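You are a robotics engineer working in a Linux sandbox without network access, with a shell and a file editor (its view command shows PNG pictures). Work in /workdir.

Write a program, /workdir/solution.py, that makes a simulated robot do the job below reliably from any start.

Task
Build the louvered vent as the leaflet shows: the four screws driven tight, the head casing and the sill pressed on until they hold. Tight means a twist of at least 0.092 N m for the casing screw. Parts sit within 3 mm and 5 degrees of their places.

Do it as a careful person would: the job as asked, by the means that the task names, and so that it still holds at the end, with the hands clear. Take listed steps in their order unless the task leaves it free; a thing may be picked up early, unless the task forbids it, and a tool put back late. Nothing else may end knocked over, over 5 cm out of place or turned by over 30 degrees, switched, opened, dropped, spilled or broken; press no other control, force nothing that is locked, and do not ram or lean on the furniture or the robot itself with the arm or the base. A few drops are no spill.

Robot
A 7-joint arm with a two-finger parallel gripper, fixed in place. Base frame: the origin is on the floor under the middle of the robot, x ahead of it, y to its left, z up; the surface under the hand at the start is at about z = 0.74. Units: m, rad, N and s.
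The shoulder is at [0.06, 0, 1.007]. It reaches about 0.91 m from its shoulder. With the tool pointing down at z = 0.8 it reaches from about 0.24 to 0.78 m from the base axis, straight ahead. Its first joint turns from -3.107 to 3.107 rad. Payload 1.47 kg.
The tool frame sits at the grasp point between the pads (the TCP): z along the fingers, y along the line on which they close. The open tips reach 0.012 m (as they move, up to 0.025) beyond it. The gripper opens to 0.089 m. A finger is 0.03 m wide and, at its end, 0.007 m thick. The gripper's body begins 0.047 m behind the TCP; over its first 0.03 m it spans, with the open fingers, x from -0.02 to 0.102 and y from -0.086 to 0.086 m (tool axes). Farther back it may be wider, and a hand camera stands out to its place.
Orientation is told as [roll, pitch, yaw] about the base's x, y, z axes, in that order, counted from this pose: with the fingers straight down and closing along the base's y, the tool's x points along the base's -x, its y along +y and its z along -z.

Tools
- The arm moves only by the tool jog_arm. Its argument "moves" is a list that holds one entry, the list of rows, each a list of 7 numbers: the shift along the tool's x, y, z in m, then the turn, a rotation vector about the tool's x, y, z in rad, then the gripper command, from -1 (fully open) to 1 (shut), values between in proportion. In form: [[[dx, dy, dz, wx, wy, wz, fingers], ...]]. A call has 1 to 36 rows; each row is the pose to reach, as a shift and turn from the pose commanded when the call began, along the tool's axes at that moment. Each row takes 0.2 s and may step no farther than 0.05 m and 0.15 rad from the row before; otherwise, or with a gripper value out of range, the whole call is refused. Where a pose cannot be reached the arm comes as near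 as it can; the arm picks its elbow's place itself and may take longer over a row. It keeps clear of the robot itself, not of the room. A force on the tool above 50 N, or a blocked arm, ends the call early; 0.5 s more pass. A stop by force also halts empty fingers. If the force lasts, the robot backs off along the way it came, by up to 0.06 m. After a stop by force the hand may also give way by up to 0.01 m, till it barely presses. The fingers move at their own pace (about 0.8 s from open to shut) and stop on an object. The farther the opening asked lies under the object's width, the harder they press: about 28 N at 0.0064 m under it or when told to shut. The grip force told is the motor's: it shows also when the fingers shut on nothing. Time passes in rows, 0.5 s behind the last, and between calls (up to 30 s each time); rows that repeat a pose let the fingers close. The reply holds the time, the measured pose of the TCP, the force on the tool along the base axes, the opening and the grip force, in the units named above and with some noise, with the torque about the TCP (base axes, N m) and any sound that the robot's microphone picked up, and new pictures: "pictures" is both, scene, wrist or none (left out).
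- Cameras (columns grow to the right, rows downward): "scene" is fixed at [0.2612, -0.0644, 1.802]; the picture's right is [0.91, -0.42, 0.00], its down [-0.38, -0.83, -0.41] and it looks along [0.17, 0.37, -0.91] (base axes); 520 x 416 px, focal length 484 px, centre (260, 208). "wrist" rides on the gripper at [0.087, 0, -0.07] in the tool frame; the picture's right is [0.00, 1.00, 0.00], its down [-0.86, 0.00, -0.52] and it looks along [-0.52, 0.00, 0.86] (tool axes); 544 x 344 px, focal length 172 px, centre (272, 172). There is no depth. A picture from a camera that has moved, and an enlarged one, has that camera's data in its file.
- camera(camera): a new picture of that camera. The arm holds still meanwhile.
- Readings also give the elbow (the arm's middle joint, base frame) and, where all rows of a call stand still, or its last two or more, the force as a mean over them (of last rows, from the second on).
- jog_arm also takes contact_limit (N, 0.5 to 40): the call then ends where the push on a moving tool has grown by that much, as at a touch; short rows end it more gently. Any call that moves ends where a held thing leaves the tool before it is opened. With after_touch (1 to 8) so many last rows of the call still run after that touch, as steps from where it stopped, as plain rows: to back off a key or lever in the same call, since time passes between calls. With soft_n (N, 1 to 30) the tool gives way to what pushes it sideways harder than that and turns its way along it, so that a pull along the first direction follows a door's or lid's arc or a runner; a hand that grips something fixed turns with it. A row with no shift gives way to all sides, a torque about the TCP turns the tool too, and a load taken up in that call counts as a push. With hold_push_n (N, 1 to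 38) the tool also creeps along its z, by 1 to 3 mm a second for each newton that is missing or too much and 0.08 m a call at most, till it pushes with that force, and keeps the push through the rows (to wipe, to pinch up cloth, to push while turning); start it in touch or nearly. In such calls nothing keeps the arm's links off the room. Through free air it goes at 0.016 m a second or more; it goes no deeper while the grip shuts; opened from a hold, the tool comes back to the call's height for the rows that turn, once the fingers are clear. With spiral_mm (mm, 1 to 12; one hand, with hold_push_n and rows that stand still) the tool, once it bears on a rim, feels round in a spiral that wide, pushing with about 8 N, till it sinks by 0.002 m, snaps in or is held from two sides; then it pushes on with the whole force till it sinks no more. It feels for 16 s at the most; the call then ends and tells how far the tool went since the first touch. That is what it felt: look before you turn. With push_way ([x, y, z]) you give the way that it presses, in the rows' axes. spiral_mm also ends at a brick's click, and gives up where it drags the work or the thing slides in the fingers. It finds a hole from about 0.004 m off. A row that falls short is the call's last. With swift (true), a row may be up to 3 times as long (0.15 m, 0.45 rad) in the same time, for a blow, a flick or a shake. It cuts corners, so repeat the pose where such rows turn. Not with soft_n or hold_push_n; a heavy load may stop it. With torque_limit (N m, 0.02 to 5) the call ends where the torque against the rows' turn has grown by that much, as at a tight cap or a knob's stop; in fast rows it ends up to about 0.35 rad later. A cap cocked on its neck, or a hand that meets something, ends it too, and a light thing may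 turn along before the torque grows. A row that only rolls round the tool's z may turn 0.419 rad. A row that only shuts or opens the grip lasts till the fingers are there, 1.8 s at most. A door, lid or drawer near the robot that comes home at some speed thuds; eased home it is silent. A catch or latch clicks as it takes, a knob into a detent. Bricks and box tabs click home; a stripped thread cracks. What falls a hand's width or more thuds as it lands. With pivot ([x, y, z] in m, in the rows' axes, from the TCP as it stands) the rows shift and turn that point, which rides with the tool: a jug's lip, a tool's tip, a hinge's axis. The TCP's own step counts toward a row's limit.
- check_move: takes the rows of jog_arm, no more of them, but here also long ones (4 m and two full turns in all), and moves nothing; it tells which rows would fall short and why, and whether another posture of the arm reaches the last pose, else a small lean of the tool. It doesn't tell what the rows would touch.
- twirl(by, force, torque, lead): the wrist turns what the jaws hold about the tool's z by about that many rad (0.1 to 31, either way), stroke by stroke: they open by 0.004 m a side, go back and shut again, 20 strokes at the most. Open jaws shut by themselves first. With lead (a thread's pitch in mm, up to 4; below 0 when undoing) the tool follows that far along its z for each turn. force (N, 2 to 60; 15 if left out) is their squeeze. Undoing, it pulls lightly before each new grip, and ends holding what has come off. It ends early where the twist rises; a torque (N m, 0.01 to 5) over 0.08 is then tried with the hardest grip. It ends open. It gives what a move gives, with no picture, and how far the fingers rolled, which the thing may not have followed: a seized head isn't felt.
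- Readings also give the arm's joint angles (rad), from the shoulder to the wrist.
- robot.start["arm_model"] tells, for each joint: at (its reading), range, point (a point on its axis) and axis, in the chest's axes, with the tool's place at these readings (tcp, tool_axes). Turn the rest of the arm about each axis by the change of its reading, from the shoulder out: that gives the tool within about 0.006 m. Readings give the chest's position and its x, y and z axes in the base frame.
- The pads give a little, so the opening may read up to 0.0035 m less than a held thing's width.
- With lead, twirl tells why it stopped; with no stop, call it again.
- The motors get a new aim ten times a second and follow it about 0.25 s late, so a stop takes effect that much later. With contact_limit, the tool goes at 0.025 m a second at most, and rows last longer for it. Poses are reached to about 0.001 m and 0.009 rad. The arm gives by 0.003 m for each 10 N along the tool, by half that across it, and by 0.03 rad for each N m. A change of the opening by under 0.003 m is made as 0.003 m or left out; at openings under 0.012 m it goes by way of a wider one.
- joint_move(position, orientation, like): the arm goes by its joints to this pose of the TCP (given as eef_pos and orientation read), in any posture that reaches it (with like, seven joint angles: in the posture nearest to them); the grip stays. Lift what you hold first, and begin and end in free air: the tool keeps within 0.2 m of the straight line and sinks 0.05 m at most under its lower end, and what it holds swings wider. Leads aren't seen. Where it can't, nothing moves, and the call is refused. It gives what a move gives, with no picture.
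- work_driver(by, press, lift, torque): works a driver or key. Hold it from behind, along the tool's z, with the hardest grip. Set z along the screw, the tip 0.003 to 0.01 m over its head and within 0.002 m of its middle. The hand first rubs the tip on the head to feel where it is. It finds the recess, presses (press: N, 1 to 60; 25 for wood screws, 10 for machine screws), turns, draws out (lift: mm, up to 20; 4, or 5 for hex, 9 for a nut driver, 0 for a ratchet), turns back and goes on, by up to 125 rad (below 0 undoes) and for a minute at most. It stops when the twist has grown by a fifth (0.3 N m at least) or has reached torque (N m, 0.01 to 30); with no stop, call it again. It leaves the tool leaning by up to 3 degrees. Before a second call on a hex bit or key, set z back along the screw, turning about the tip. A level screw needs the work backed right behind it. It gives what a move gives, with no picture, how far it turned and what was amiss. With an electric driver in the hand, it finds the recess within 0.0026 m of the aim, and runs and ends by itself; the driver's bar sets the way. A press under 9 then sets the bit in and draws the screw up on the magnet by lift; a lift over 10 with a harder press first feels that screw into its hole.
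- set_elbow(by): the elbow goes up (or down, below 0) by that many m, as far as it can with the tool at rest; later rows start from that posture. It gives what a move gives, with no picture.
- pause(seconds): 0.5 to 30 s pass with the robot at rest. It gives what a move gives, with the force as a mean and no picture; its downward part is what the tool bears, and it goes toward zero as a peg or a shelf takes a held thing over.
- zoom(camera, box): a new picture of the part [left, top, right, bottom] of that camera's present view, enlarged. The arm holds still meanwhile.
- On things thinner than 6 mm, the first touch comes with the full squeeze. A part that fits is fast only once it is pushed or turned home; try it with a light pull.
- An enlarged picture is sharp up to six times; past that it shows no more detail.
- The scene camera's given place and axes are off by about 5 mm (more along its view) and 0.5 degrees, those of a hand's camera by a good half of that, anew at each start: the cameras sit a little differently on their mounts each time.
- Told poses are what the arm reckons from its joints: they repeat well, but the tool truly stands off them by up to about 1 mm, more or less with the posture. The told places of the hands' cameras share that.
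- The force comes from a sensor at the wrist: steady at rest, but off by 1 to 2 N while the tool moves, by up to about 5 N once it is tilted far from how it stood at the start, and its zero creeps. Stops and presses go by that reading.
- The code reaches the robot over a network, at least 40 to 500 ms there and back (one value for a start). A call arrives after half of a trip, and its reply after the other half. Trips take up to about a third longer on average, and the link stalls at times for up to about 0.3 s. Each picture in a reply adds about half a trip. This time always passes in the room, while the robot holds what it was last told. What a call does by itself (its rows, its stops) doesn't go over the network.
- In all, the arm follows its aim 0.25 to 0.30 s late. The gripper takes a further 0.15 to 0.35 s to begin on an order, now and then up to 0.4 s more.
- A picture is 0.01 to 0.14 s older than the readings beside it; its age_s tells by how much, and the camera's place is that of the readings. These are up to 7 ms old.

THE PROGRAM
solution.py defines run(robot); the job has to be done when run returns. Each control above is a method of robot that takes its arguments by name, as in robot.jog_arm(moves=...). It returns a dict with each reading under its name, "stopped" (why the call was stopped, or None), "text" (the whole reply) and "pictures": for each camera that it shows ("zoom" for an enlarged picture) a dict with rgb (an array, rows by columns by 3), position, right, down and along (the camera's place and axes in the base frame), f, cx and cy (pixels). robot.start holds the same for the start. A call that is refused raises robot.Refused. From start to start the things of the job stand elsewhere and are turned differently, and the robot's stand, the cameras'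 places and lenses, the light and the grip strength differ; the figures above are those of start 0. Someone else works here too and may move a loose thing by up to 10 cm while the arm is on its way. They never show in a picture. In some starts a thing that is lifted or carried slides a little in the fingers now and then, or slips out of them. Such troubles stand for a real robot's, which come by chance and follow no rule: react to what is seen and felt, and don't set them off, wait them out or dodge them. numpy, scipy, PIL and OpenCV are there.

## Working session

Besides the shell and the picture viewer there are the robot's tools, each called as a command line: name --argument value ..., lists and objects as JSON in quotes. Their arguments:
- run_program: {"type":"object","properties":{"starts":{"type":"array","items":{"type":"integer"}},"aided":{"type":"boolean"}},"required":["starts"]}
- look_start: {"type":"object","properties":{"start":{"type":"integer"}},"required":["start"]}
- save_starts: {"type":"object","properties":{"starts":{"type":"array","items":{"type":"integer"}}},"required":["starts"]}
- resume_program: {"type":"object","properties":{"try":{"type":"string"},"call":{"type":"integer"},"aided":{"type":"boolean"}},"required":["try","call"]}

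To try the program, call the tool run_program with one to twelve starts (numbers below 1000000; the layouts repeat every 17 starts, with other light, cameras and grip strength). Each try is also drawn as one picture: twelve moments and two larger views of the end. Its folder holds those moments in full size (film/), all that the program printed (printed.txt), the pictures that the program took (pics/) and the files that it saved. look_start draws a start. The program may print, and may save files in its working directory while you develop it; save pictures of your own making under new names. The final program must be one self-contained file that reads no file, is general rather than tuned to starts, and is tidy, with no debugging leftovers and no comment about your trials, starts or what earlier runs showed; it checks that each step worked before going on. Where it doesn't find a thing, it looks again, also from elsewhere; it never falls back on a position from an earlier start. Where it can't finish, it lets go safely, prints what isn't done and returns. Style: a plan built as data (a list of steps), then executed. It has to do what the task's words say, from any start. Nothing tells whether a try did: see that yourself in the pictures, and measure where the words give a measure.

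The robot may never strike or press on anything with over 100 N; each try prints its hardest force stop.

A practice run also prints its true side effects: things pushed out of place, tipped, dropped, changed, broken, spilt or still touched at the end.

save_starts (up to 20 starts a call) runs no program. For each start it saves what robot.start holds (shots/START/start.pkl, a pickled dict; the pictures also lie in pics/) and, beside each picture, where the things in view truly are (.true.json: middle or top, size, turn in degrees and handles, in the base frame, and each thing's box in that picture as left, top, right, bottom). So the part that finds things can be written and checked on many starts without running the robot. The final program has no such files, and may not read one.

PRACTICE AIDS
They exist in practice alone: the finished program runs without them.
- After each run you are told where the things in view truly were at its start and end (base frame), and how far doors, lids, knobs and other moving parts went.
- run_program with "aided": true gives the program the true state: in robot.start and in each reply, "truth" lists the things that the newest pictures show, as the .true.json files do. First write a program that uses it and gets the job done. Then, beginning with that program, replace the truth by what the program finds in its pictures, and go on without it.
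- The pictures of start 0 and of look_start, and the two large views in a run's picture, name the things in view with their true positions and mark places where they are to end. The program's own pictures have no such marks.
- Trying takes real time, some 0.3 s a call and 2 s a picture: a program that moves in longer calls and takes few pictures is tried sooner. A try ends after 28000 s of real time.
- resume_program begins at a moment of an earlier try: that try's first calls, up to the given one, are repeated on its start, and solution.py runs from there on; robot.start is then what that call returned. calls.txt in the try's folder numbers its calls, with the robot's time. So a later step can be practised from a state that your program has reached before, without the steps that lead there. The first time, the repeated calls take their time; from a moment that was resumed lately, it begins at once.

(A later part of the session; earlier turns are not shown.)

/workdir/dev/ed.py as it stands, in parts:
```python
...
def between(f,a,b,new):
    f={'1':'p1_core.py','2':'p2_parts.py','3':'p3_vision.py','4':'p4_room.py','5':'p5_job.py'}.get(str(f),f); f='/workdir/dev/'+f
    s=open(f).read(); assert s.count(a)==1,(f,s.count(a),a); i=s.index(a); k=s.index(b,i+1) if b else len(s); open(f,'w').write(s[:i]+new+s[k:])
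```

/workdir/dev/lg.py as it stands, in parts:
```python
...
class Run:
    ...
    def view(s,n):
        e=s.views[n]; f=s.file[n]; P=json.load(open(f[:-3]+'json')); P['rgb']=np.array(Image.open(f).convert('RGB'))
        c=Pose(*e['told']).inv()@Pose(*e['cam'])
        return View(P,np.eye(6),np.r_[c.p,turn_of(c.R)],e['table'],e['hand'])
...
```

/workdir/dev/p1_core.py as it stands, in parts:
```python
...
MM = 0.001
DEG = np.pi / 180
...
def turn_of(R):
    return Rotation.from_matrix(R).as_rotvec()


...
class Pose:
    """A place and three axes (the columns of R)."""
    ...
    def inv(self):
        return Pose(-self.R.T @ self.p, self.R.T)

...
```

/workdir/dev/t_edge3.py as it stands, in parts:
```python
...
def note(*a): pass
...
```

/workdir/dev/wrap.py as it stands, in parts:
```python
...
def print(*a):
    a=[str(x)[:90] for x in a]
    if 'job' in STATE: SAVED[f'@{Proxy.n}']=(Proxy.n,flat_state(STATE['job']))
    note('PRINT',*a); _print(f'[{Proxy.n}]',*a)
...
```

```bash
cd /workdir/runs; awk '/near side casing/{f=1} f' 131_start229/log.txt | cut -c1-200 | head -150
```

```text
[250] == near side casing t 501.6
[252]    search cream [('0.79', -120, -241), ('0.70', -87, -238), ('0.69', -153, -241)]
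[253]    fit side casing share 1.00 at [-120.  -239.2    0. ] d [-0.2 -1.4  0. ] [ 0.   0.  -0.5]
[253]    fit side casing share 1.00 at [-120.  -239.2    0. ] d [0.2 1.4 0. ] [ 0.   0.  -0.5]
[257]    fit side casing share 1.00 at [-119.7 -239.     0. ] d [-0.3 -0.2  0. ] [ 0.  0. -0.]
[259]    feel short -0.3 tcp [-134.8 -239.6   24.7] q [ 1.1  0.2 -0.3  2.4  0.2  0.5 -1. ]
[260]    shut side casing True 31.9 tool z [   0.   -0. -100.]
[265]     jog_arm {'contact_limit': 4} stop: stopped in row 11: touch [] F [-0.2, 0.3, 0.6] M [-0.08, -0.01, -0.01] gap 0.0319 z 0.824
[265]    feel short 10.4 tcp [ 14.3 -73.8  83.1] q [ 1.   0.4 -0.7  2.1  0.3  0.8  1.6]
[268]     jog_arm {'hold_push_n': 10, 'spiral_mm': 4} stop:  [] F [-2.2, 0.7, 8.3] M [-0.17, 0.04, -0.11] gap 0.0319 z 0.8236
[268]    SPIRAL 7.978179228640858 [-1.6  0.8  8. ]
[271]     jog_arm {'contact_limit': 3} stop: stopped in row 9: touch [] F [-0.1, 0.7, 0.6] M [-0.06, -0.01, -0.01] gap 0.0319 z 0.8235
[271]    feel short 3.9 tcp [ 22.5 -76.4  82.6] q [ 0.9  0.3 -0.7  2.2  0.3  0.7  1.6]
[274]     jog_arm {'contact_limit': 4} stop: stopped in row 6: touch [] F [-0.4, 0.4, 0.5] M [-0.07, -0.02, -0.02] gap 0.0319 z 0.8237
[274]    feel short 10.2 tcp [ 15.8 -73.3  82.8] q [ 0.9  0.3 -0.7  2.1  0.3  0.8  1.6]
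[277]     jog_arm {'hold_push_n': 10, 'spiral_mm': 4} stop:  [] F [-1.1, 0.2, 7.6] M [-0.11, 0.06, -0.1] gap 0.0319 z 0.8235
[277]    SPIRAL 7.975419553661989 [-0.9  1.1  8. ]
[280]     jog_arm {'contact_limit': 4} stop: stopped in row 5: touch [] F [-0.2, 0.5, 1.0] M [-0.08, 0.01, -0.02] gap 0.0319 z 0.8236
[280]    feel short 10.1 tcp [ 18.8 -73.8  82.7] q [ 0.9  0.3 -0.7  2.1  0.3  0.7  1.6]
[283]     jog_arm {'hold_push_n': 10, 'spiral_mm': 4} stop:  [] F [0.5, 2.9, 7.0] M [-0.27, 0.0, 0.01] gap 0.0319 z 0.8233
[283]    SPIRAL 7.781406517129885 [-6.9 -1.9  7.8]
[286]     jog_arm {'contact_limit': 4} stop: stopped in row 6: touch [] F [-0.6, 0.1, 0.7] M [-0.01, -0.01, -0.02] gap 0.0319 z 0.8235
[286]    feel short 10.0 tcp [ 11.3 -73.3  82.6] q [ 0.9  0.3 -0.6  2.1  0.3  0.7  1.6]
[290]     jog_arm {'hold_push_n': 10, 'spiral_mm': 4} stop:  [] F [-1.7, 0.3, 9.2] M [-0.15, 0.06, -0.1] gap 0.0319 z 0.8232
[290]    SPIRAL 7.677926095275178 [-1.1  1.5  7.7]
[292] PRINT near side casing: the side casing does not go onto its pegs
[294]    hole None
[294]    hole None
[297]     jog_arm {'contact_limit': 4} stop: stopped in row 11: touch [] F [-0.5, 0.4, 0.5] M [-0.04, 0.0, -0.02] gap 0.0319 z 0.8234
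[297]    feel short 9.9 tcp [ 15.1 -73.3  82.5] q [ 0.9  0.3 -0.6  2.1  0.3  0.7  1.7]
[300]     jog_arm {'hold_push_n': 10, 'spiral_mm': 4} stop:  [] F [-0.3, 2.8, 7.1] M [-0.24, -0.06, -0.02] gap 0.0319 z 0.8231
[300]    SPIRAL 7.594902726332897 [-1.   0.8  7.6]
[303]     jog_arm {'contact_limit': 3} stop: stopped in row 9: touch [] F [-0.2, 0.8, 0.9] M [-0.06, -0.01, -0.01] gap 0.0319 z 0.8229
[303]    feel short 3.4 tcp [ 22.1 -76.6  82. ] q [ 0.8  0.3 -0.6  2.2  0.3  0.7  1.6]
[306]     jog_arm {'contact_limit': 4} stop: stopped in row 5: touch [] F [-0.4, 0.2, 0.6] M [-0.01, -0.01, -0.02] gap 0.0319 z 0.823
[306]    feel short 10.1 tcp [ 14.8 -73.1  82.1] q [ 0.8  0.3 -0.6  2.1  0.3  0.7  1.7]
[309]     jog_arm {'hold_push_n': 10, 'spiral_mm': 4} stop:  [] F [0.8, 2.5, 7.5] M [-0.05, -0.02, -0.07] gap 0.0319 z 0.8227
[309]    SPIRAL 7.7783163931332 [-0.5  1.1  7.8]
[312]     jog_arm {'contact_limit': 4} stop: stopped in row 5: touch [] F [-0.2, 0.3, 0.6] M [-0.04, 0.0, -0.01] gap 0.0319 z 0.8226
[312]    feel short 9.7 tcp [ 18.5 -73.4  81.7] q [ 0.8  0.3 -0.6  2.1  0.2  0.7  1.7]
[315]     jog_arm {'hold_push_n': 10, 'spiral_mm': 4} stop:  [] F [0.5, 3.1, 6.1] M [-0.22, -0.03, 0.02] gap 0.0319 z 0.8226
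[315]    SPIRAL 7.681545659473543 [-6.6 -2.2  7.7]
[318]     jog_arm {'contact_limit': 4} stop: stopped in row 6: touch [] F [-0.2, 0.3, 0.6] M [-0.03, -0.02, -0.01] gap 0.0319 z 0.8226
[318]    feel short 9.7 tcp [ 11.5 -73.2  81.7] q [ 0.8  0.3 -0.6  2.1  0.2  0.7  1.7]
[321]     jog_arm {'hold_push_n': 10, 'spiral_mm': 4} stop:  [] F [-0.9, 2.1, 7.4] M [-0.19, 0.02, -0.03] gap 0.0319 z 0.8222
[321]    SPIRAL 7.278112202601217 [2.3 1.4 7.3]
[323] PRINT near side casing: the side casing does not go onto its pegs
[325]    hole None
[325]    hole None
[328]     jog_arm {'contact_limit': 4} stop: stopped in row 12: touch [] F [-0.2, 0.5, 0.8] M [-0.03, 0.01, -0.01] gap 0.0319 z 0.8224
[328]    feel short 9.5 tcp [ 15.1 -73.2  81.5] q [ 0.8  0.3 -0.5  2.1  0.2  0.7  1.7]
[331]     jog_arm {'hold_push_n': 10, 'spiral_mm': 4} stop:  [] F [-2.1, -0.8, 8.8] M [-0.03, 0.04, 0.04] gap 0.0319 z 0.8222
[331]    SPIRAL 7.295228909746432 [-1.3  1.1  7.3]
[334]     jog_arm {'contact_limit': 3} stop: stopped in row 9: touch [] F [0.1, 0.4, 0.5] M [0.0, 0.02, -0.01] gap 0.0319 z 0.8222
[334]    feel short 3.3 tcp [ 22.5 -76.6  81.3] q [ 0.8  0.3 -0.5  2.2  0.2  0.7  1.7]
[337]     jog_arm {'contact_limit': 4} stop: stopped in row 5: touch [] F [-0.2, -0.1, 0.6] M [0.04, -0.01, -0.02] gap 0.0319 z 0.8222
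[337]    feel short 10.0 tcp [ 15.2 -73.7  81.3] q [ 0.8  0.3 -0.5  2.1  0.2  0.7  1.7]
[341]     jog_arm {'hold_push_n': 10, 'spiral_mm': 4} stop:  [] F [-2.2, 1.2, 7.4] M [-0.03, 0.05, -0.12] gap 0.0319 z 0.8219
[341]    SPIRAL 7.684283957681726 [-1.3  1.3  7.7]
[344]     jog_arm {'contact_limit': 4} stop: stopped in row 6: touch [] F [-0.7, 0.3, 1.1] M [-0.05, -0.03, -0.03] gap 0.0319 z 0.8223
[344]    feel short 10.1 tcp [ 18.9 -73.4  81.4] q [ 0.7  0.3 -0.5  2.1  0.2  0.7  1.7]
[348]     jog_arm {'hold_push_n': 10, 'spiral_mm': 4} stop:  [] F [-0.3, 2.7, 7.1] M [-0.23, -0.04, -0.02] gap 0.0319 z 0.8219
[348]    SPIRAL 7.691637143929397 [-8.3 -1.9  7.7]
[351]     jog_arm {'contact_limit': 4} stop: stopped in row 5: touch [] F [-0.2, 0.1, 0.8] M [0.0, -0.02, -0.02] gap 0.0319 z 0.822
[351]    feel short 9.8 tcp [ 11.2 -73.6  81.1] q [ 0.7  0.3 -0.5  2.1  0.2  0.7  1.7]
[355]     jog_arm {'hold_push_n': 10, 'spiral_mm': 4} stop:  [] F [1.7, 1.7, 6.4] M [-0.08, -0.01, 0.04] gap 0.0319 z 0.8217
[355]    SPIRAL 7.48449903784465 [-0.4  0.5  7.5]
[357] PRINT near side casing: the side casing does not go onto its pegs
[361]     jog_arm {'contact_limit': 2.5} stop: stopped in row 8: touch [] F [-0.3, -0.1, 0.0] M [-0.05, -0.03, -0.01] gap 0.0319 z 0.7655
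[361]    feel short 4.2 tcp [-134.7 -240.4   24.7] q [ 0.9  0.2 -0.1  2.4  0.1  0.5 -0.9]
[373]    UNWIND [ 1.5 -0.9 -0.5  2.4 -0.6  1.2  0.5] [ 0.7 -0.7  0.   2.4  0.   1.  -0. ] took 1.8999999999999773
[375]    search cream [('0.74', -177, -242)]
[375]    FITS ['0.84 1.0', '0.16 0.9', '0.77 1.0', '0.77 1.0', '0.30 -0.5', '0.10 0.0', '0.51 -0.9', '0.51 -0.9', '0.10 0.0', '0.30 -0.5']
[375]    SURVEY side casing 1.1942960841341432 0.8351163356458194 [-209.5 -243.1    6.8] [[ 1.  -0.   0. ]
 [ 0.   1.  -0.1]
 [ 0.   0.1  1. ]]
[385]    UNWIND [ 1.7 -0.7 -0.7  2.4 -0.6  0.9  0.5] [ 0.9 -0.5  0.   2.5  0.   0.8 -0. ] took 2.0
[386]    search cream [('0.81', -209, -243)]
[386]    FITS ['0.60 -0.9', '0.71 1.0', '0.71 1.0', '0.71 1.0', '0.49 -0.4', '0.48 -0.5', '0.57 -0.9', '0.57 -0.9', '0.48 -0.5', '0.49 -0.4']
[386]    SURVEY side casing 1.4026524301616676 0.708810031095105 [-209.6 -243.1    6.7] [[-1.  0. -0.]
 [-0. -1.  0.]
 [ 0.  0.  1.]]
[389]    fit side casing share 1.00 at [-209.6 -243.     0. ] d [-0.  -0.1  0. ] [ 0.  0. -0.]
[391]    feel short -0.4 tcp [-194.5 -242.5   24.6] q [ 0.7  0.3  0.2  2.3 -0.1  0.5  2.5]
[392]    shut side casing True 31.9 tool z [   0.    0. -100.]
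[394]    hole None
[394]    hole None
[398]     jog_arm {'contact_limit': 4} stop: stopped in row 13: touch [] F [-0.5, -0.1, 0.7] M [-0.08, 0.03, -0.01] gap 0.0319 z 0.8156
[398]    feel short 2.3 tcp [-14.5 -74.   74.8] q [ 0.1  0.3  0.3  2.1 -0.1  0.7 -1.1]
[400] == check the near side casing t 924.3
[403]    hole [-105.   -73.3   63. ]
[405]    hole [105.3 -73.7  63. ]
[405] == stand screw 1 t 932.4
[407]    search thin steel [('0.42', 364, -136), ('0.27', 177, -72), ('0.25', 177, -37), ('0.24', 388, -155)]
[408]    search thin steel [('0.46', 361, 1), ('0.27', 178, 50), ('0.26', 391, 8), ('0.26', 177, 16)]
[409]    search thin steel [('0.25', 132, -93), ('0.21', 238, 12), ('0.20', 83, -93), ('0.20', 50, -93)]
[410]    search thin steel [('0.45', 146, -185), ('0.24', 165, -209), ('0.21', 141, -238), ('0.20', 185, -278)]
[411]    search thin steel [('0.20', 254, -280), ('0.20', 294, -278), ('0.19', 316, -257), ('0.19', 176, -233)]
[412]    search thin steel [('0.44', 365, -137), ('0.23', 387, -158), ('0.18', 512, -218), ('0.17', 423, -190)]
[413]    search thin steel [('0.46', 361, 1), ('0.45', 365, -137), ('0.30', 390, -159), ('0.26', 391, 7)]
[415]    search thin steel [('0.42', 365, -137), ('0.25', 389, -155), ('0.19', 390, -190)]
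[416]    fit screw share 0.91 at [ 364.3 -137.5    0. ] d [-0.3 -0.7  0. ] [0.  0.  3.1]
[416]    fit screw share 0.60 at [ 382.3 -151.7    0. ] d [ 0.5 -0.8  0. ] [0.  0.  4.6]
[417]    PINCH 0.015 0.0 54.99999999999999
[420]    fit screw share 0.40 at [ 364.9 -138.2    0. ] d [ 0.9 -0.3  0. ] [ 0.   0.  -0.7]
[422]     jog_arm {'contact_limit': 2} stop: stopped in row 7: touch [] F [0.3, -0.3, 1.0] M [0.05, 0.02, -0.09] gap 0.0149 z 0.768
[422]    feel short 3.6 tcp [ 357.2 -131.    26.8] q [-0.   0.7 -0.1  1.8 -0.7  1.3  2.6]
[424]    shut screw True 8.7 tool z [ 63. -52. -57.]
[429]    feel short 0.0 tcp [-125.2   66.4   95.1] q [ 0.4  1.   0.4  1.  -0.9  1.4 -1.1]
[433]    fit screw head share 0.88 at [-104.4   74.5   63. ] d [ 0.3 -0.8  0. ] [0. 0. 0.]
[433] == stand screw 2 t 983.9
[435]    search thin steel [('0.20', 390, -190), ('0.18', 390, -40), ('0.18', 421, -192)]
[437]    search thin steel [('0.40', 361, 1), ('0.21', 391, 5), ('0.20', 376, -95)]
[438]    fit screw share 1.00 at [362.4   0.3   0. ] d [ 0.8 -0.7  0. ] [0.  0.  0.8]
[438]    fit screw share 0.59 at [384.7   6.2   0. ] d [-0.8  0.4  0. ] [0.  0.  1.1]
[439]    PINCH 0.02 0.0 0.0
[442]    fit screw share 0.86 at [362.5   0.6   0. ] d [0.2 0.3 0. ] [ 0.   0.  -0.9]
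[444]     jog_arm {'contact_limit': 2} stop: stopped in row 7: touch [] F [-0.2, -0.1, 0.8] M [0.03, 0.02, -0.01] gap 0.0201 z 0.7662
[444]    feel short 3.4 tcp [363.3   0.9  25.4] q [-0.5  0.7  0.1  1.7 -0.1  0.8  1. ]
[446]    shut screw True 8.7 tool z [   0.   -0. -100.]
[449]     jog_arm {'contact_limit': 2.5} stop: stopped in row 6: touch [] F [-0.3, -0.1, 0.8] M [0.01, -0.02, -0.01] gap 0.0087 z 0.767
[449]    feel short 3.2 tcp [363.8   0.8  26.1] q [-0.4  0.6 -0.   1.7  0.   0.8  1.5]
[453]    search thin steel [('0.45', 363, 1), ('0.24', 392, -7), ('0.20', 275, -1)]
[454]    fit screw share 0.97 at [363.    0.7   0. ] d [-0.2 -0.7  0. ] [0.  0.  1.1]
[454]    fit screw share 0.58 at [385.   -5.9   0. ] d [0.3 0.1 0. ] [0.  0.  1.9]
[455]    PINCH 0.02 0.0 54.99999999999999
[458]    fit screw share 0.98 at [362.8   0.7   0. ] d [-0.2 -0.   0. ] [0. 0. 0.]
[460]     jog_arm {'contact_limit': 2} stop: stopped in row 7: touch [] F [0.3, 0.1, 1.0] M [0.05, 0.01, -0.06] gap 0.0201 z 0.7683
[460]    feel short 3.6 tcp [353.1   4.6  26.9] q [ 0.1  0.9 -0.2  1.5 -0.8  1.2  2.3]
[462]    shut screw True 8.7 tool z [ 78. -24. -57.]
[466]    feel short -0.6 tcp [126.6  76.3  94.4] q [-0.4  0.8  0.4  1.4  0.2  1.1  1.3]
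[470]    UNWIND [-0.6  0.1  0.7  2.1 -0.1  0.6  0.1] [-0.   0.1  0.1  2.1 -0.   0.6  0. ] took 1.800000000000182
[471]    fit screw head share 1.00 at [105.4  73.7  63. ] d [-0.3 -0.5  0. ] [0. 0. 0.]
[471] == stand screw 3 t 1055.4
[474]    search thin steel [('0.43', 511, 50), ('0.25', 481, 51), ('0.21', 320, -52)]
[475]    fit screw share 0.85 at [509.5  49.3   0. ] d [1.  1.2 0. ] [ 0.   0.  -2.6]
[475]    fit screw share 0.57 at [487.4  50.8   0. ] d [-0.1 -0.4  0. ] [ 0.   0.  -1.2]
[476]    PINCH 0.02 0.0 0.0
[480]    fit screw share 0.66 at [509.8  49.    0. ] d [-0.3  0.3  0. ] [ 0.   0.  -1.2]
[482]     jog_arm {'contact_limit': 2} stop: stopped in row 7: touch [] F [0.0, -0.1, 1.0] M [0.03, 0.05, -0.01] gap 0.0201 z 0.7664
[482]    feel short 3.5 tcp [510.1  49.6  25.4] q [-0.6  1.1  0.   1.  -0.   1.1 -2. ]
[484]    shut screw True 8.7 tool z [   0.   -0. -100.]
[487]     jog_arm {'contact_limit': 2.5} stop: stopped in row 6: touch [] F [-0.1, 0.1, 0.8] M [0.01, 0.01, -0.02] gap 0.0087 z 0.7662
[487]    feel short 3.2 tcp [509.4  49.4  25.2] q [-0.5  1.1 -0.1  1.   0.1  1.1 -1. ]
[491]    search thin steel [('0.44', 509, 50), ('0.23', 497, 78), ('0.22', 503, -44)]
[492]    fit screw share 0.97 at [509.1  50.6   0. ] d [ 0.1 -0.6  0. ] [0.  0.  1.1]
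[492]    fit screw share 0.52 at [499.2  71.5   0. ] d [-0.1  0.1  0. ] [0.  0.  1.6]
[493]    PINCH 0.02 0.0 54.99999999999999
[496]    fit screw share 0.61 at [509.2  49.8   0. ] d [-0.8  0.2  0. ] [0. 0. 0.]
[498]     jog_arm {'contact_limit': 2} stop: stopped in row 7: touch [] F [-0.2, -0.3, 0.8] M [0.01, 0.03, 0.03] gap 0.0195 z 0.7675
```

```bash
cd /workdir/runs; awk '/== .*slat/{f=1} /side casing/{f=0} f' 131_start222/log.txt | grep -v "jog_arm" | cut -c1-150 | head -150; grep -n "GROOVE_PROBES\|IN_FINGERS\|SLAT_EDGES" ../dev/p*.py
```

```text
[48] == find the slats t 72.8
[50]    search slat [('0.39', -298, -64)]
[52]    search slat [('0.46', -300, -65)]
[52]    fit rack share 0.66 at [-299.8  -64.7    0. ] d [ 0.2 -0.7  0. ] [0.  0.  0.2]
[52] == slat 1 t 81.2
[56]    feel short -0.6 tcp [-293.1   47.3   60.1] q [1.2 1.  0.1 1.1 0.3 0.9 1.9]
[57]    shut slat True 7.3 tool z [-35.  -0. -94.]
[60]    SIGHT [-1.1  0.  -0.8] [ 0.  -0.1  0. ] 0.75 358.0
[62]    feel short -0.2 tcp [-38.9  -5.9  72.2] q [0.8 0.5 0.  2.1 1.5 0.7 2.1]
[68]    feel short 5.3 tcp [-52.    5.4  72.2] q [ 0.8  0.4  0.2  2.1  0.8  0.3 -0.5]
[69] == slat 2 t 119.8
[73]    feel short -0.2 tcp [-292.4   19.6   60.4] q [ 1.4  0.9 -0.1  1.3  0.5  0.9  1.8]
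[74]    shut slat True 7.3 tool z [-34.  -0. -94.]
[77]    SIGHT [-2.1  0.   0.5] [0.  0.2 0. ] 0.77 362.1
[79]    feel short 20.2 tcp [ 4.1 -6.1 86.6] q [ 1.   0.4 -0.3  2.1  1.4  0.9  2.1]
[81]    SIGHT [ 0.3 -0.  -0.4] [ 0.  -0.1  0. ] 0.75 356.4
[83]    feel short 0.2 tcp [-10.9  -6.2  73.3] q [ 1.   0.5 -0.2  2.1  1.5  0.8  2.1]
[89]    feel short 4.9 tcp [-24.5   5.2  72.1] q [ 1.   0.4 -0.1  2.1  1.   0.4 -0.6]
[90] == measure the frame again t 164.1
[92]    hole [-105.2   74.4   49.3]
[93]    hole [104.4  74.5  49.3]
[94]    hole [-105.4  -73.3   49.3]
[95]    hole [104.5 -73.3  49.3]
[95]    LOCATE [-0.4  0.6  0. ] 0.00047752796090382504 0.21624576418420216
[95] == slat 3 t 166.7
[99]    feel short -0.5 tcp [-292.2   -9.2   60.1] q [ 1.4  0.8 -0.1  1.5  0.5  0.8  1.8]
[100]    shut slat True 6.7 tool z [-34.   0. -94.]
[103]    SIGHT [-2.3  0.  -0.5] [ 0.  -0.1  0. ] 0.77 360.6
[105]    feel short 20.7 tcp [31.3 -5.9 87.7] q [ 0.9  0.4 -0.3  2.1  1.4  0.9  2.1]
[107]    SIGHT [ 0.8 -0.   0.4] [0.  0.3 0. ] 0.77 356.5
[109]    feel short 15.6 tcp [27.7 -6.4 84.1] q [ 0.9  0.4 -0.3  2.1  1.4  0.9  2.1]
[111]    SIGHT [-0.4  0.  -0.4] [ 0.  -0.1  0. ] 0.79 357.9
[113]    feel short -0.3 tcp [16.8 -7.6 72.5] q [ 0.9  0.5 -0.2  2.1  1.4  0.9  2.1]
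[119]    feel short 5.3 tcp [ 4.2  4.9 72.1] q [ 0.9  0.4 -0.   2.1  1.   0.4 -0.7]
[120] == slat 4 t 213.6
[124]    feel short 0.4 tcp [-292.5  -37.    61.1] q [ 1.5  0.7 -0.2  1.6  0.7  0.8  1.7]
[125]    shut slat True 7.3 tool z [-34.  -0. -94.]
[128]    SIGHT [-1.7  0.  -0.4] [ 0.  -0.1  0. ] 0.81 361.9
[130]    feel short 17.8 tcp [57.8 -6.1 86.3] q [ 1.   0.5 -0.5  2.   1.4  1.   2.1]
[132]    SIGHT [-0.1  0.   0.1] [0. 0. 0.] 0.78 358.6
[134]    feel short 17.0 tcp [56.2 -6.1 86.8] q [ 1.   0.5 -0.5  2.   1.4  1.   2.1]
[136]    SIGHT [-0.1  0.   0.1] [0.  0.2 0. ] 0.80 358.2
[138]    feel short 0.0 tcp [45.7 -7.4 73.3] q [ 1.   0.5 -0.4  2.1  1.4  1.   2.1]
[144]    feel short 5.5 tcp [31.7  5.2 72.8] q [ 1.1  0.4 -0.2  2.1  1.1  0.5 -0.8]
[145] == slat 5 t 261.9
[149]    feel short -0.3 tcp [-291.3  -64.9   60.3] q [ 1.7  0.7 -0.4  1.7  0.8  0.8  1.6]
[150]    shut slat True 7.3 tool z [-35.  -0. -94.]
[153]    SIGHT [-2.   0.  -1.1] [ 0.  -0.3  0. ] 0.78 361.5
[155]    feel short -0.3 tcp [72.7 -7.7 72.7] q [ 1.1  0.6 -0.6  2.   1.5  1.1  2. ]
[162]    feel short 5.5 tcp [60.1  5.9 72.4] q [ 1.2  0.4 -0.4  2.1  1.1  0.6 -0.9]
[163] == slat 6 t 304.1
[167]    feel short 0.3 tcp [-291.9  -93.1   61. ] q [ 1.8  0.6 -0.5  1.8  0.9  0.7  1.6]
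[168]    shut slat True 7.3 tool z [-35.  -0. -94.]
[171]    SIGHT [-0.1  0.   1.4] [0.  1.4 0. ] 0.78 361.4
[173]    feel short 13.3 tcp [110.9  -6.6  83. ] q [ 1.1  0.6 -0.8  2.   1.4  1.2  2.1]
[175]    SIGHT [-0.3  0.   1.3] [0.  0.1 0. ] 0.78 361.5
[177]    feel short 17.8 tcp [112.3  -5.9  88. ] q [ 1.1  0.6 -0.7  2.   1.4  1.2  2.1]
[179]    SIGHT [-1.1  0.  -2.5] [ 0.  -1.5  0. ] 0.76 357.4
[181]    feel short -0.7 tcp [101.   -8.1  72.9] q [ 1.1  0.6 -0.7  2.   1.5  1.2  2. ]
[187]    UNWIND [ 1.2  0.2 -0.6  1.9  0.7  0.9 -0.5] [ 0.6  0.1  0.   1.9  0.6  0.9 -0.5] took 1.6999999999999886
[189]    feel short 5.4 tcp [88.   4.4 72.3] q [ 0.6  0.4  0.1  2.1  0.9  0.4 -0.7]
[190] == slat 7 t 357.7
[194]    feel short -0.0 tcp [-266.7 -121.1   60.6] q [1.4 0.5 0.  2.  0.6 0.5 1.7]
[195]    shut slat True 7.3 tool z [-34.  -0. -94.]
[198]    SIGHT [-2.9  0.  -2.3] [ 0.  -1.8  0. ] 0.72 422.4
[200]    feel short 19.3 tcp [142.  -32.3  86.3] q [ 0.7  0.5 -0.4  2.1  1.3  1.1  2. ]
[202]    SIGHT [ 0.4 -0.   0.4] [0.  0.1 0. ] 0.71 417.6
[204]    feel short 17.9 tcp [140.6 -32.7  85.8] q [ 0.7  0.4 -0.3  2.1  1.3  1.1  2. ]
[206]    SIGHT [ 0.1 -0.   0.4] [0.  0.7 0. ] 0.70 417.8
[208]    feel short -0.5 tcp [128.6 -33.2  72.4] q [ 0.7  0.5 -0.3  2.1  1.3  1.   2. ]
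[215]    feel short 5.2 tcp [116.    5.1  72.1] q [ 0.7  0.4 -0.1  2.1  0.9  0.5 -0.8]
[216] == slat 8 t 408.9
[220]    feel short -0.0 tcp [-291.8 -148.8   66.6] q [ 1.6  0.4 -0.1  2.   0.6  0.5  1.7]
[221]    shut slat True 7.3 tool z [-34.   0. -94.]
[224]    SIGHT [-0.3  0.  -1.2] [ 0.  -0.3  0. ] 0.77 377.9
[226]    feel short 12.5 tcp [173.9  -6.8  91.1] q [ 0.8  0.6 -0.5  1.9  1.3  1.2  2.1]
[228]    SIGHT [-0.2  0.  -0.3] [ 0.  -0.1  0. ] 0.77 379.4
[230]    feel short 11.2 tcp [172.4  -7.1  90.7] q [ 0.8  0.6 -0.5  1.9  1.3  1.2  2.1]
[232]    SIGHT [-0.2  0.   0.1] [ 0.  -0.1  0. ] 0.77 379.4
[234]    feel short 0.7 tcp [166.2  -9.   82.1] q [ 0.8  0.6 -0.5  1.9  1.3  1.2  2. ]
[240]    feel short 5.7 tcp [144.5   1.3  72.9] q [ 1.1  0.4 -0.5  2.1  1.4  0.6  1.9]
[241] == slat 9 t 454.4
[245]    feel short 0.2 tcp [-295.7 -177.4   61.8] q [ 1.8  0.4 -0.2  2.   0.4  0.6  2. ]
[246]    shut slat True 7.3 tool z [-18.  -0. -98.]
[249]    SIGHT [-0.2  0.  -1.4] [ 0.  -0.1  0. ] 0.77 414.8
[251]    feel short 0.0 tcp [-61.6  -4.   78.2] q [ 1.2  0.5 -0.4  1.9  1.4  1.   2.3]
[257]    feel short 5.0 tcp [-81.1   5.1  72.8] q [ 1.3  0.5 -0.2  2.   1.1  0.4 -0.6]
[258] == measure the frame once more t 492.3
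[260]    hole [-104.9   73.8   49.3]
[261]    hole [104.9  73.9  49.3]
[262]    hole [-105.1  -74.    49.3]
[263]    hole [104.9 -74.1  49.3]
[263]    LOCATE [-0.  -0.1  0. ] -0.003948124025208436 0.13450712029133777
../dev/p2_parts.py:131:SLAT_EDGES = (strokes(((65.5, 3.54, 7), (65.5, 3.54, 51), 20), ((63.5, 3.54, 55), (62.2, 1.2, 58), 5),
../dev/p4_room.py:11:IN_FINGERS = (4 * MM, MM, 12 * MM, 0.02, 0.12, 0.015)
../dev/p5_job.py:23:GROOVE_PROBES = np.array([(-0.3, 0, 0), (-0.3, 1.5, 0), (-2.5, 0, 0), (2.5, 0, 0), (0, -1.5, 0)]) * MM
../dev/p5_job.py:578:            view = self.eye.look([*(pose @ end @ SLAT_EDGES[0]), *(pose @ end @ (SLAT_EDGES[1] - SLIDE * Z))], 9 * MM)
../dev/p5_job.py:581:            change, clarity = view.edge_on([pinch.local(edge) for edge in SLAT_EDGES], pose @ slid, IN_FINGERS)
../dev/p5_job.py:592:        for offset in GROOVE_PROBES + self.groove_shift * Y:
```

```bash
cd /workdir/dev; sed -n 225,440p p5_job.py; ls ../runs/131_start229/pics | awk -F_ '$1>=250 && $1<=266'
```

```text
    def find(self, part):
        self.ground = None
        for spot in self.spots_for(part):
            pose = self.find_at(part, spot)
            if pose:
                return pose
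        raise Trouble(f"no {part.name} was found")

    def approach(self, part, pose, grip, gap):
        """Hover over a grip and look once more. Gives the part's pose and the grip as they are now."""
        self.leads[part].insert(0, self.on_table(pose.p))
        self.arm.set_gap(gap)
        self.travel(grip + 0.045 * Z)
        view = self.eye.look(pose @ part.corners)
        view.depth = self.room.depths(view, ("frame", "rack", "stand"))
        now, share = view.fit(part, pose, FLAT, 3 * MM)
        if share < 0.3:
            self.tried.append(grip)
            raise Trouble(f"the {part.name} is no longer seen where it was")
        return now, now @ pose.inv() @ grip

    def best_seat(self, part, hold, places):
        """The best of some poses for a held part, which may be rolled a little for the arm's sake; or None."""
        options = [(abs(roll) * 4, place @ Pose(R=turn(X * roll)))
                   for place in places for roll in np.array([0, 3, -3, 5, -5, 8, -8]) * DEG]
        return best_of(options, lambda pose: self.merit(pose @ hold.inv(), part.width + 0.012, ["frame"]))

    def bar_grip(self, part, pose, places):
        """The best grip and opening for taking a casing or the sill across its width, or None."""
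        def merit(option):
            worth = self.untried(option[0]) and self.merit(*option, ["table"])
            seat = worth > 0 and self.best_seat(part, option[0].inv() @ pose, places)
            return worth * (0.5 + 0.5 * self.merit(seat @ pose.inv() @ option[0], option[1], ["frame"])) if seat else 0

        bar, options = BARS[part], []
        for (rank, offset), side, (lean, high), slack in product(
                enumerate(bar.offsets), (1, -1), ((0, 0), (0, 4 * MM), (0.3, 0.3 * CORNER)), (0.016, 0.008)):
            grip = pose @ grasp((side * offset * MM, 0, bar.depth + high), (side < 0) * np.pi, lean, part.width)
            options.append((0.1 * rank + 70 * high + 20 * (0.016 - slack), (grip, part.width + slack)))
        return best_of(options, merit)

    def find_bar(self, part, places):
        """The pose of a bar on the table. One that was lost may first have to be fetched and set on its foot."""
        spot = self.astray.pop(part, None)
        if spot is None:
            return self.find(part)
        pose = self.tries < 2 and self.find_at(part, spot)
        if pose and np.linalg.norm(pose.p - spot) < 0.08:
            self.astray[part] = spot
            return pose
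        for _ in range(5):
            pose = self.find_astray(part, spot, BARS[part].alike, [place + PEG_HEIGHT * Z for place in places])
            if pose.p[2] < self.table + 4 * MM and abs(pose.x[2]) < 0.03 and pose.z[2] > 0.98:
                return Pose.flat(*self.on_table(pose.p), pose.yaw)
            self.fetch_bar(part, pose)
            spot = self.astray[part]
        raise Trouble(f"the {part.name} does not come to lie on its foot")

    def ground_in_front(self, part, pose, u=0):
        """Look at the table in front of the frame, as it will be once a part has been taken up."""
        front = self.frame @ (STATIONS[0] + u * X)
        self.look_down(front, 0.33)
        self.note_ground(self.eye.look(front, Ground.SPAN), front, part, pose)
        return self.ground

    def fetch_bar(self, part, pose):
        """Take a bar however it lies and lay it in front of the frame. A toppled one is tipped toward its foot."""
        level = Pose(pose @ part.middle, axes_from(Z - pose.x * pose.x[2], pose.x))
        quarters = round(np.arctan2(-pose.z @ level.y, pose.z @ level.z) / (np.pi / 2))
        squared = Pose(R=turn(X * quarters * np.pi / 2)) @ Pose(-part.middle)
        tipped = Pose(R=turn(X * -np.sign(quarters) * TIPPING)) @ squared
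        tipped -= (tipped @ part.corners)[:, 2].min() * Z
        held, top = level @ squared, part.half[2 - quarters % 2]
        gap, here, front = np.hypot(part.width, part.height) + 0.012, self.ground, self.ground_in_front(part, pose)
        beds = [(abs(u) + abs(v + 0.19) + abs(np.sin(yaw)) / 5, self.frame @ Pose.flat(u, v, 0, yaw) @ tipped)
                for u in (0, 0.04, -0.04) for v in np.linspace(-0.25, -0.13, 5) for yaw in np.arange(12) * np.pi / 6]
        beds = [(cost, bed) for cost, bed in beds
                if front.bears(bed @ part.bulk) and min(self.room_for(bed @ part.bulk, 0.02, ["table"])) > 0]

        def bed_for(grip):
            return best_of(beds, lambda bed: self.merit(bed @ held.inv() @ grip, 2 * top + 0.01, ["table"]))

        def merit(grip):
            self.ground = here
            worth = self.untried(grip) and self.room_to_take(grip, gap)
            self.ground = front
            return worth if worth > 0 and bed_for(grip) else -1.0

        depths = (6 * MM, top) if quarters else (2 * top - 2 * MM, top, 6 * MM)
        options = [(abs(x) + 0.2 * rank, level @ grasp((x, 0, top - depth), side, 0, part.width))
                   for x in (0, 0.035, -0.035, 0.06, -0.06) for side in (0, np.pi) for rank, depth in enumerate(depths)]
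        grip = best_of(options, merit)
        bed, self.ground = grip and bed_for(grip), here
        if grip is None:
            return self.drag_bar(part, pose)
        self.tried.append(grip)
        self.arm.set_gap(gap)
        with self.room.having("stray", pose, part.box):
            self.travel(grip - 0.04 * grip.z)
        self.feel(grip, 3)
        unloaded = self.arm.force
        if not self.shut_on(part, self.arm.tool.inv() @ held, gap / 2, gap / 2 - 0.01):
            self.rise(0.04)
            raise Trouble(f"the fingers missed the {part.name}")
        self.draw_out(unloaded)
        self.source = bed, front
        self.put_back()
        self.tried.clear()

    def take_bar(self, part, places):
        """Take a casing or the sill; one that leaves the fingers no room is first slid aside."""
        for _ in range(4):
            pose = self.find_bar(part, places)
            choice = self.bar_grip(part, pose, places)
            if choice:
                self.pinch_bar(part, pose, *choice)
                return self.rise(0.06)
            self.slide_bar(part, pose, places)
        raise Trouble(f"the {part.name} does not come to lie where it can be taken")

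    def slide_bar(self, part, pose, places):
        """Pinch a bar wherever the fingers have room, and slide it over the table to where it can be taken."""
        gap, body = part.width + 7 * MM, pose @ part.grid(6 * MM)
        options = [(abs(share) + 60 * high, pose @ grasp((share * part.length, 0, high), side, 0, part.width))
                   for share in np.linspace(-0.45, 0.45, 11) for side in (0, np.pi)
                   for high in np.linspace(BARS[part].depth, part.height - 2.5 * MM, 5)]
        grip = best_of(options, lambda grip: self.untried(grip) and self.merit(grip, gap, ["table"], 2 * MM))
        if grip is None:
            return self.drag_bar(part, pose)
        least = np.minimum(self.room_for(body, 0), 0) - 2 * MM

        def merit(shift):
            for share in np.linspace(0.2, 1, 5):
                if (np.any(self.room_for(body + share * shift, 0) < least)
                        or self.merit(grip + share * shift, gap, ["table"]) <= 0):
                    return -1.0
            return self.stays_up(part, pose + shift) * (1.0 if self.bar_grip(part, pose + shift, places) else 0.1)

        options = [(far + abs(np.cos(swing)) / 50, far * heading(pose.yaw + swing))
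                   for swing in np.arange(8) * np.pi / 4 for far in (0.015, 0.03, 0.06)]
        shift = self.choose(options, f"shift the {part.name}", merit)
        note("   SLIDE", self.frame.R.T @ shift * 1000, pose.local(grip.p) * 1000, merit(shift))
        self.pinch_bar(part, pose, grip, gap)
        self.feel(self.arm.aim + shift, 5)
        self.leads[part].insert(0, self.on_table(self.arm.tool @ self.hold.p))
        self.let_go(gap)
        self.rise(0.045)

    def stays_up(self, part, pose):
        """Whether the table bears a bar well round its middle."""
        return self.ground.bears(pose @ (part.middle + np.array(ring(1, 4)) * (0.03, 0.012, 0)))

    def drag_bar(self, part, pose):
        """Slide a bar that leaves the fingers no room anywhere to where it lies more freely."""
        middle, normal = pose @ part.middle, max(*pose.R.T[1:], *-pose.R.T[1:], key=lambda axis: axis[2])
        top = middle + normal * np.max((pose @ part.corners - middle) @ normal)
        sides = middle + np.outer((-1, 1), (part.width / 2 + 8 * MM) * heading(pose.yaw + np.pi / 2))

        def freedom(shift):
            room = [min(self.room_for(sides + shift + share * part.length * pose.x, 0, ["table"])) / (6 * MM)
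                    for share in np.linspace(-0.45, 0.45, 7)]
            return self.stays_up(part, pose + shift) * np.clip(room, 0.1, 1).mean()

        shifts = [(0, top, sign * far * heading(pose.yaw + swing)) for sign in (1, -1)
                  for far, swing in ((0.015, np.pi / 2), (0.025, np.pi / 2), (0.06, 0))]
        self.drag(part, pose, normal, shifts, freedom)

    def pinch_bar(self, part, pose, grip, gap):
        pose, grip = self.approach(part, pose, grip, gap)
        self.glide(grip + 0.035 * Z)
        if self.feel(grip) > 3 * MM or not self.shut_on(part, self.arm.tool.inv() @ pose, part.width, 3 * MM):
            self.tried.append(grip)
            self.rise(0.05)
            raise Trouble(f"the fingers missed the {part.name}")
        self.hold.p[1] = 0
        self.leads[part].pop(0)
        self.astray.pop(part, None)

    def onto_pegs(self, goal):
        """Lower the held part toward a pose of the tool, feeling round for its pegs. Tells whether it is on them."""
        unloaded = self.arm.force[2]
        short = self.feel(goal - 2 * MM * Z, step=2.5 * MM) - 2 * MM
        while short > 2.5 * MM and self.arm.force[2] < unloaded + 7:
            self.arm.move(self.arm.aim - 1.5 * MM * Z)
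            self.check_hold()
            short = self.arm.tool.p[2] - goal.p[2]
        if 2.5 * MM < short < PEG_HEIGHT + 2.5 * MM:
            self.arm.bear_down(10, 3, spiral_mm=4)
            self.check_hold()
            short = self.arm.tool.p[2] - goal.p[2]
            note("   SPIRAL", short * 1000, self.frame.R.T @ (self.arm.tool.p - goal.p) * 1000)
        return short <= BARS[self.part].rides or self.arm.heard("snap")

    def seat(self, places):
        """Set the held part onto its pegs, in one of the poses that are right for it, and let go."""
        part = self.part
        place = self.best_seat(part, self.hold, places)
        if place is None:
            raise Trouble(f"no way to set down the {part.name}")
        self.travel(place @ self.hold.inv() + 0.04 * Z)
        self.arm.sounds.clear()
        for attempt, along in enumerate((0, 0, 4, -4)):
            if attempt == 1:
                outward = unit((place.p - self.frame.p) * (1, 1, 0))
                self.gauge(place + PEG_HEIGHT * Z + 7 * MM * place.x + 3 * MM * outward)
            goal = place @ self.hold.inv() + along * MM * place.x
            self.glide(goal + (15 * MM if attempt else PEG_HEIGHT + SLIDE) * Z)
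            if self.onto_pegs(goal):
                self.let_go(part.width + 0.012)
                return self.arm.ease_off(0.045)
            self.arm.ease_off(0.02)
        self.rise(0.03)
        raise Trouble(f"the {part.name} does not go onto its pegs")

    # ---- slats

250_zoom.json
250_zoom.png
262_zoom.json
262_zoom.png
263_zoom.json
263_zoom.png
264_zoom.json
264_zoom.png
265_zoom.json
265_zoom.png
```

```bash
cd /workdir; python3 dev/lg.py 3 131_start229 252-258 ; python3 - <<'E'
from PIL import Image
print(Image.open('/workdir/pics/a.png').size)
E
```

```text
(1632, 688)
```

View /workdir/pics/a.png

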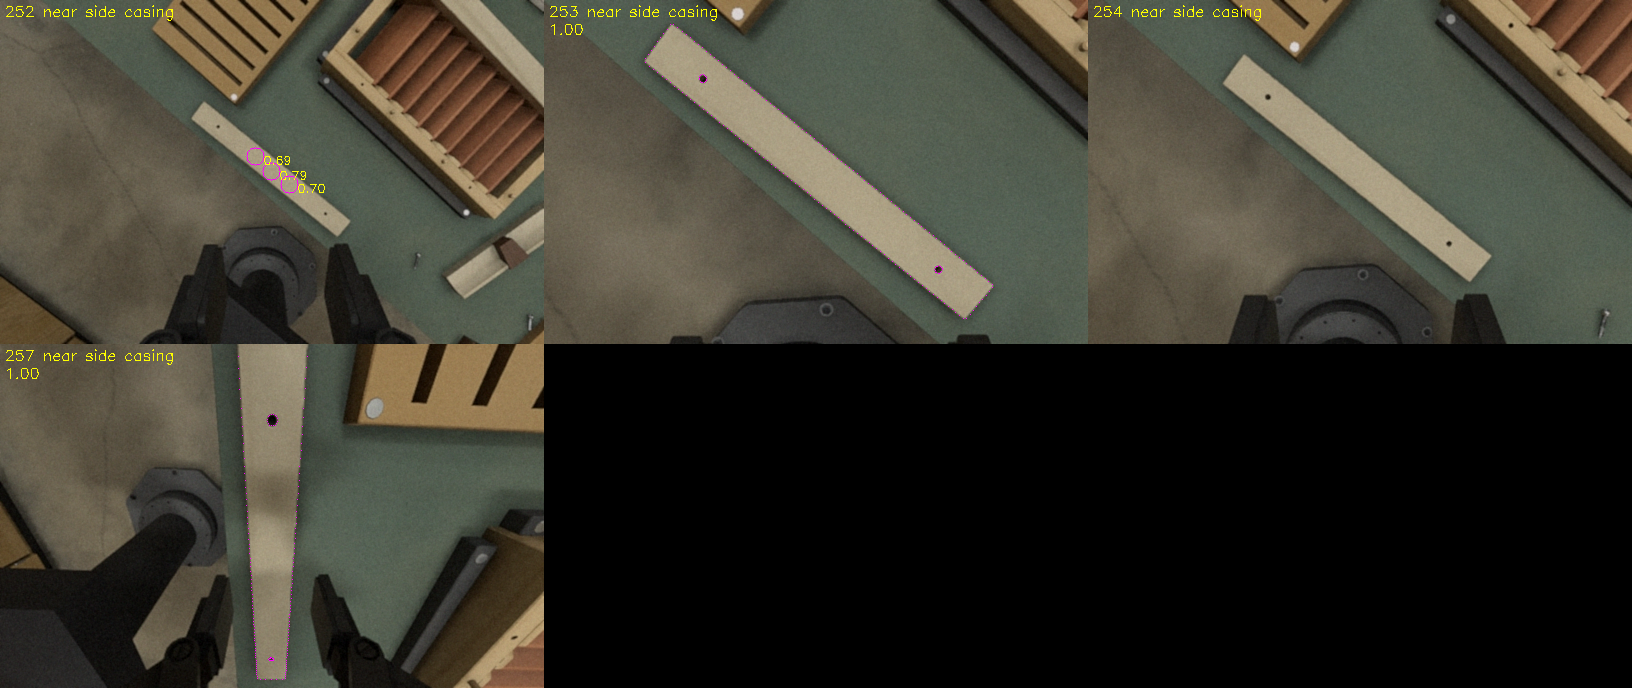

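```bash
cd /workdir/dev; cat > e_.py <<'E'
exec(open('ed.py').read())
between(5,'''            note("   SIGHT"''','''    def insert_slat''','''            moved = slid @ change @ pinch.inv() @ end.inv()
            note("   SIGHT", moved.p * 1000, np.degrees(turn_of(change.R)), f"{clarity:.2f}", view.f)
            if clarity > 0.62:
                askew = abs(moved.p[0]) > 3 * MM or abs(moved.x[2]) > 3 * DEG  # more than the camera may err
                self.hold = self.hold @ (moved if askew else Pose(moved.p[2] * Z))

''')
E
cat ed.py; python3 e_.py; sed -n 570,592p p5_job.py; sed -n '/def stand_clear/,$p' p5_job.py
```

```text
def sub(f,a,b):
    f={'1':'p1_core.py','2':'p2_parts.py','3':'p3_vision.py','4':'p4_room.py','5':'p5_job.py'}.get(str(f),f); f='/workdir/dev/'+f
    s=open(f).read(); assert s.count(a)==1,(f,s.count(a),a); open(f,'w').write(s.replace(a,b))
def between(f,a,b,new):
    f={'1':'p1_core.py','2':'p2_parts.py','3':'p3_vision.py','4':'p4_room.py','5':'p5_job.py'}.get(str(f),f); f='/workdir/dev/'+f
    s=open(f).read(); assert s.count(a)==1,(f,s.count(a),a); i=s.index(a); k=s.index(b,i+1) if b else len(s); open(f,'w').write(s[:i]+new+s[k:])
        self.astray[SLAT] = self.on_table(pose @ SLAT.middle)

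    def sight_slat(self):
        """Learn how the held slat has slid or turned in the fingers, if the camera stands beyond one of its ends."""
        pose = self.arm.tool @ self.hold
        along, aside, above = pose.local(self.arm.tool @ self.eye.mount.p)
        if abs(along) > 0.09 and abs(aside) < 0.01 and above > 0.07:
            end = SLAT.flips[int(along < 0)]
            view = self.eye.look([*(pose @ end @ SLAT_EDGES[0]), *(pose @ end @ (SLAT_EDGES[1] - SLIDE * Z))], 9 * MM)
            pinch = Pose(0.045 * Z)
            slid = end @ pinch - 5 * MM * Z
            change, clarity = view.edge_on([pinch.local(edge) for edge in SLAT_EDGES], pose @ slid, IN_FINGERS)
            moved = slid @ change @ pinch.inv() @ end.inv()
            note("   SIGHT", moved.p * 1000, np.degrees(turn_of(change.R)), f"{clarity:.2f}", view.f)
            if clarity > 0.62:
                askew = abs(moved.p[0]) > 3 * MM or abs(moved.x[2]) > 3 * DEG  # more than the camera may err
                self.hold = self.hold @ (moved if askew else Pose(moved.p[2] * Z))

    def insert_slat(self):
        """Feel the held slat into its grooves. Each miss may turn it in the fingers, so only a few are risked."""
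        groove, depth = self.target
        outside = self.slat_pose(groove, -0.045)
        ready = outside @ self.hold.inv()
    def stand_clear(self):
        self.look_down(self.frame.p, 0.42)

    def put_back(self):
        """Put whatever the hand holds back where it came from."""
        if self.part is DRIVER:
            self.return_driver()
        elif self.part:
            pose, self.ground = self.source
            self.lose(self.part, pose.p)
            self.lay_down(pose, self.grip_gap + 8 * MM)

    def recover(self):
        """Ease off whatever the hand touches. A part that has failed three times is put back, to be taken anew."""
        try:
            self.arm.move(self.arm.aim + 0.02 * Z, contact_limit=10)
            self.check_hold()
            if self.tries % 3 == 2 and self.part is not SLAT:
                self.put_back()
        except self.faults as trouble:
            print(trouble)

    def give_up(self):
        """End with an empty hand that touches nothing."""
        with suppress(*self.faults):
            self.put_back()
        with suppress(*self.faults):
            if self.part:
                self.feel(self.arm.aim - (self.arm.aim.p[2] - self.table) * Z, 3)
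                self.let_go(self.grip_gap + 0.012)
            self.rise(0.05)


TRIES = 10
PLAN = [
    ("find the frame", Job.find_frame),
    ("find the drivers", Job.find_driver),
    ("measure the frame", Job.calibrate),
    ("find the slats", Job.find_rack),
    *[(f"slat {slat}", Job.fit_slat) for slat in (1, 2)],
    ("measure the frame again", Job.relocate_frame),
    *[(f"slat {slat}", Job.fit_slat) for slat in range(3, 10)],
    ("measure the frame once more", Job.relocate_frame),
    ("far side casing", Job.fit_casing, 74),
    ("check the far side casing", Job.check_casing, 74),
    ("near side casing", Job.fit_casing, -74),
    ("check the near side casing", Job.check_casing, -74),
    *[(f"stand screw {screw + 1}", Job.stand_screw, screw) for screw in range(4)],
    *[(f"drive screw {screw + 1}", Job.drive_screw, screw) for screw in range(4)],
    ("put the driver back", Job.return_driver),
    ("sill", Job.fit_end, SILL, -156, (90, -90)),
    ("head casing", Job.fit_end, HEAD, 165.2, (-90,)),
    ("stand clear", Job.stand_clear),
]


def carry_out(job, step):
    """Do one step of the plan, trying again where it fails. Tells whether it was done."""
    what, action, *arguments = step
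    job.tried, job.balked = [], []
    for job.tries in range(TRIES):
        job.ground = None
        try:
            action(job, *arguments)
            return True
        except job.faults as trouble:
            print(f"{what}: {trouble}")
            job.recover()
    return False


def run(robot):
    job = Job(robot)
    for index, step in enumerate(PLAN):
        if not carry_out(job, step):
            job.give_up()
            print("Not done:", ", ".join(what for what, *_ in PLAN[index:]))
            return
    print("The vent is built.")
```

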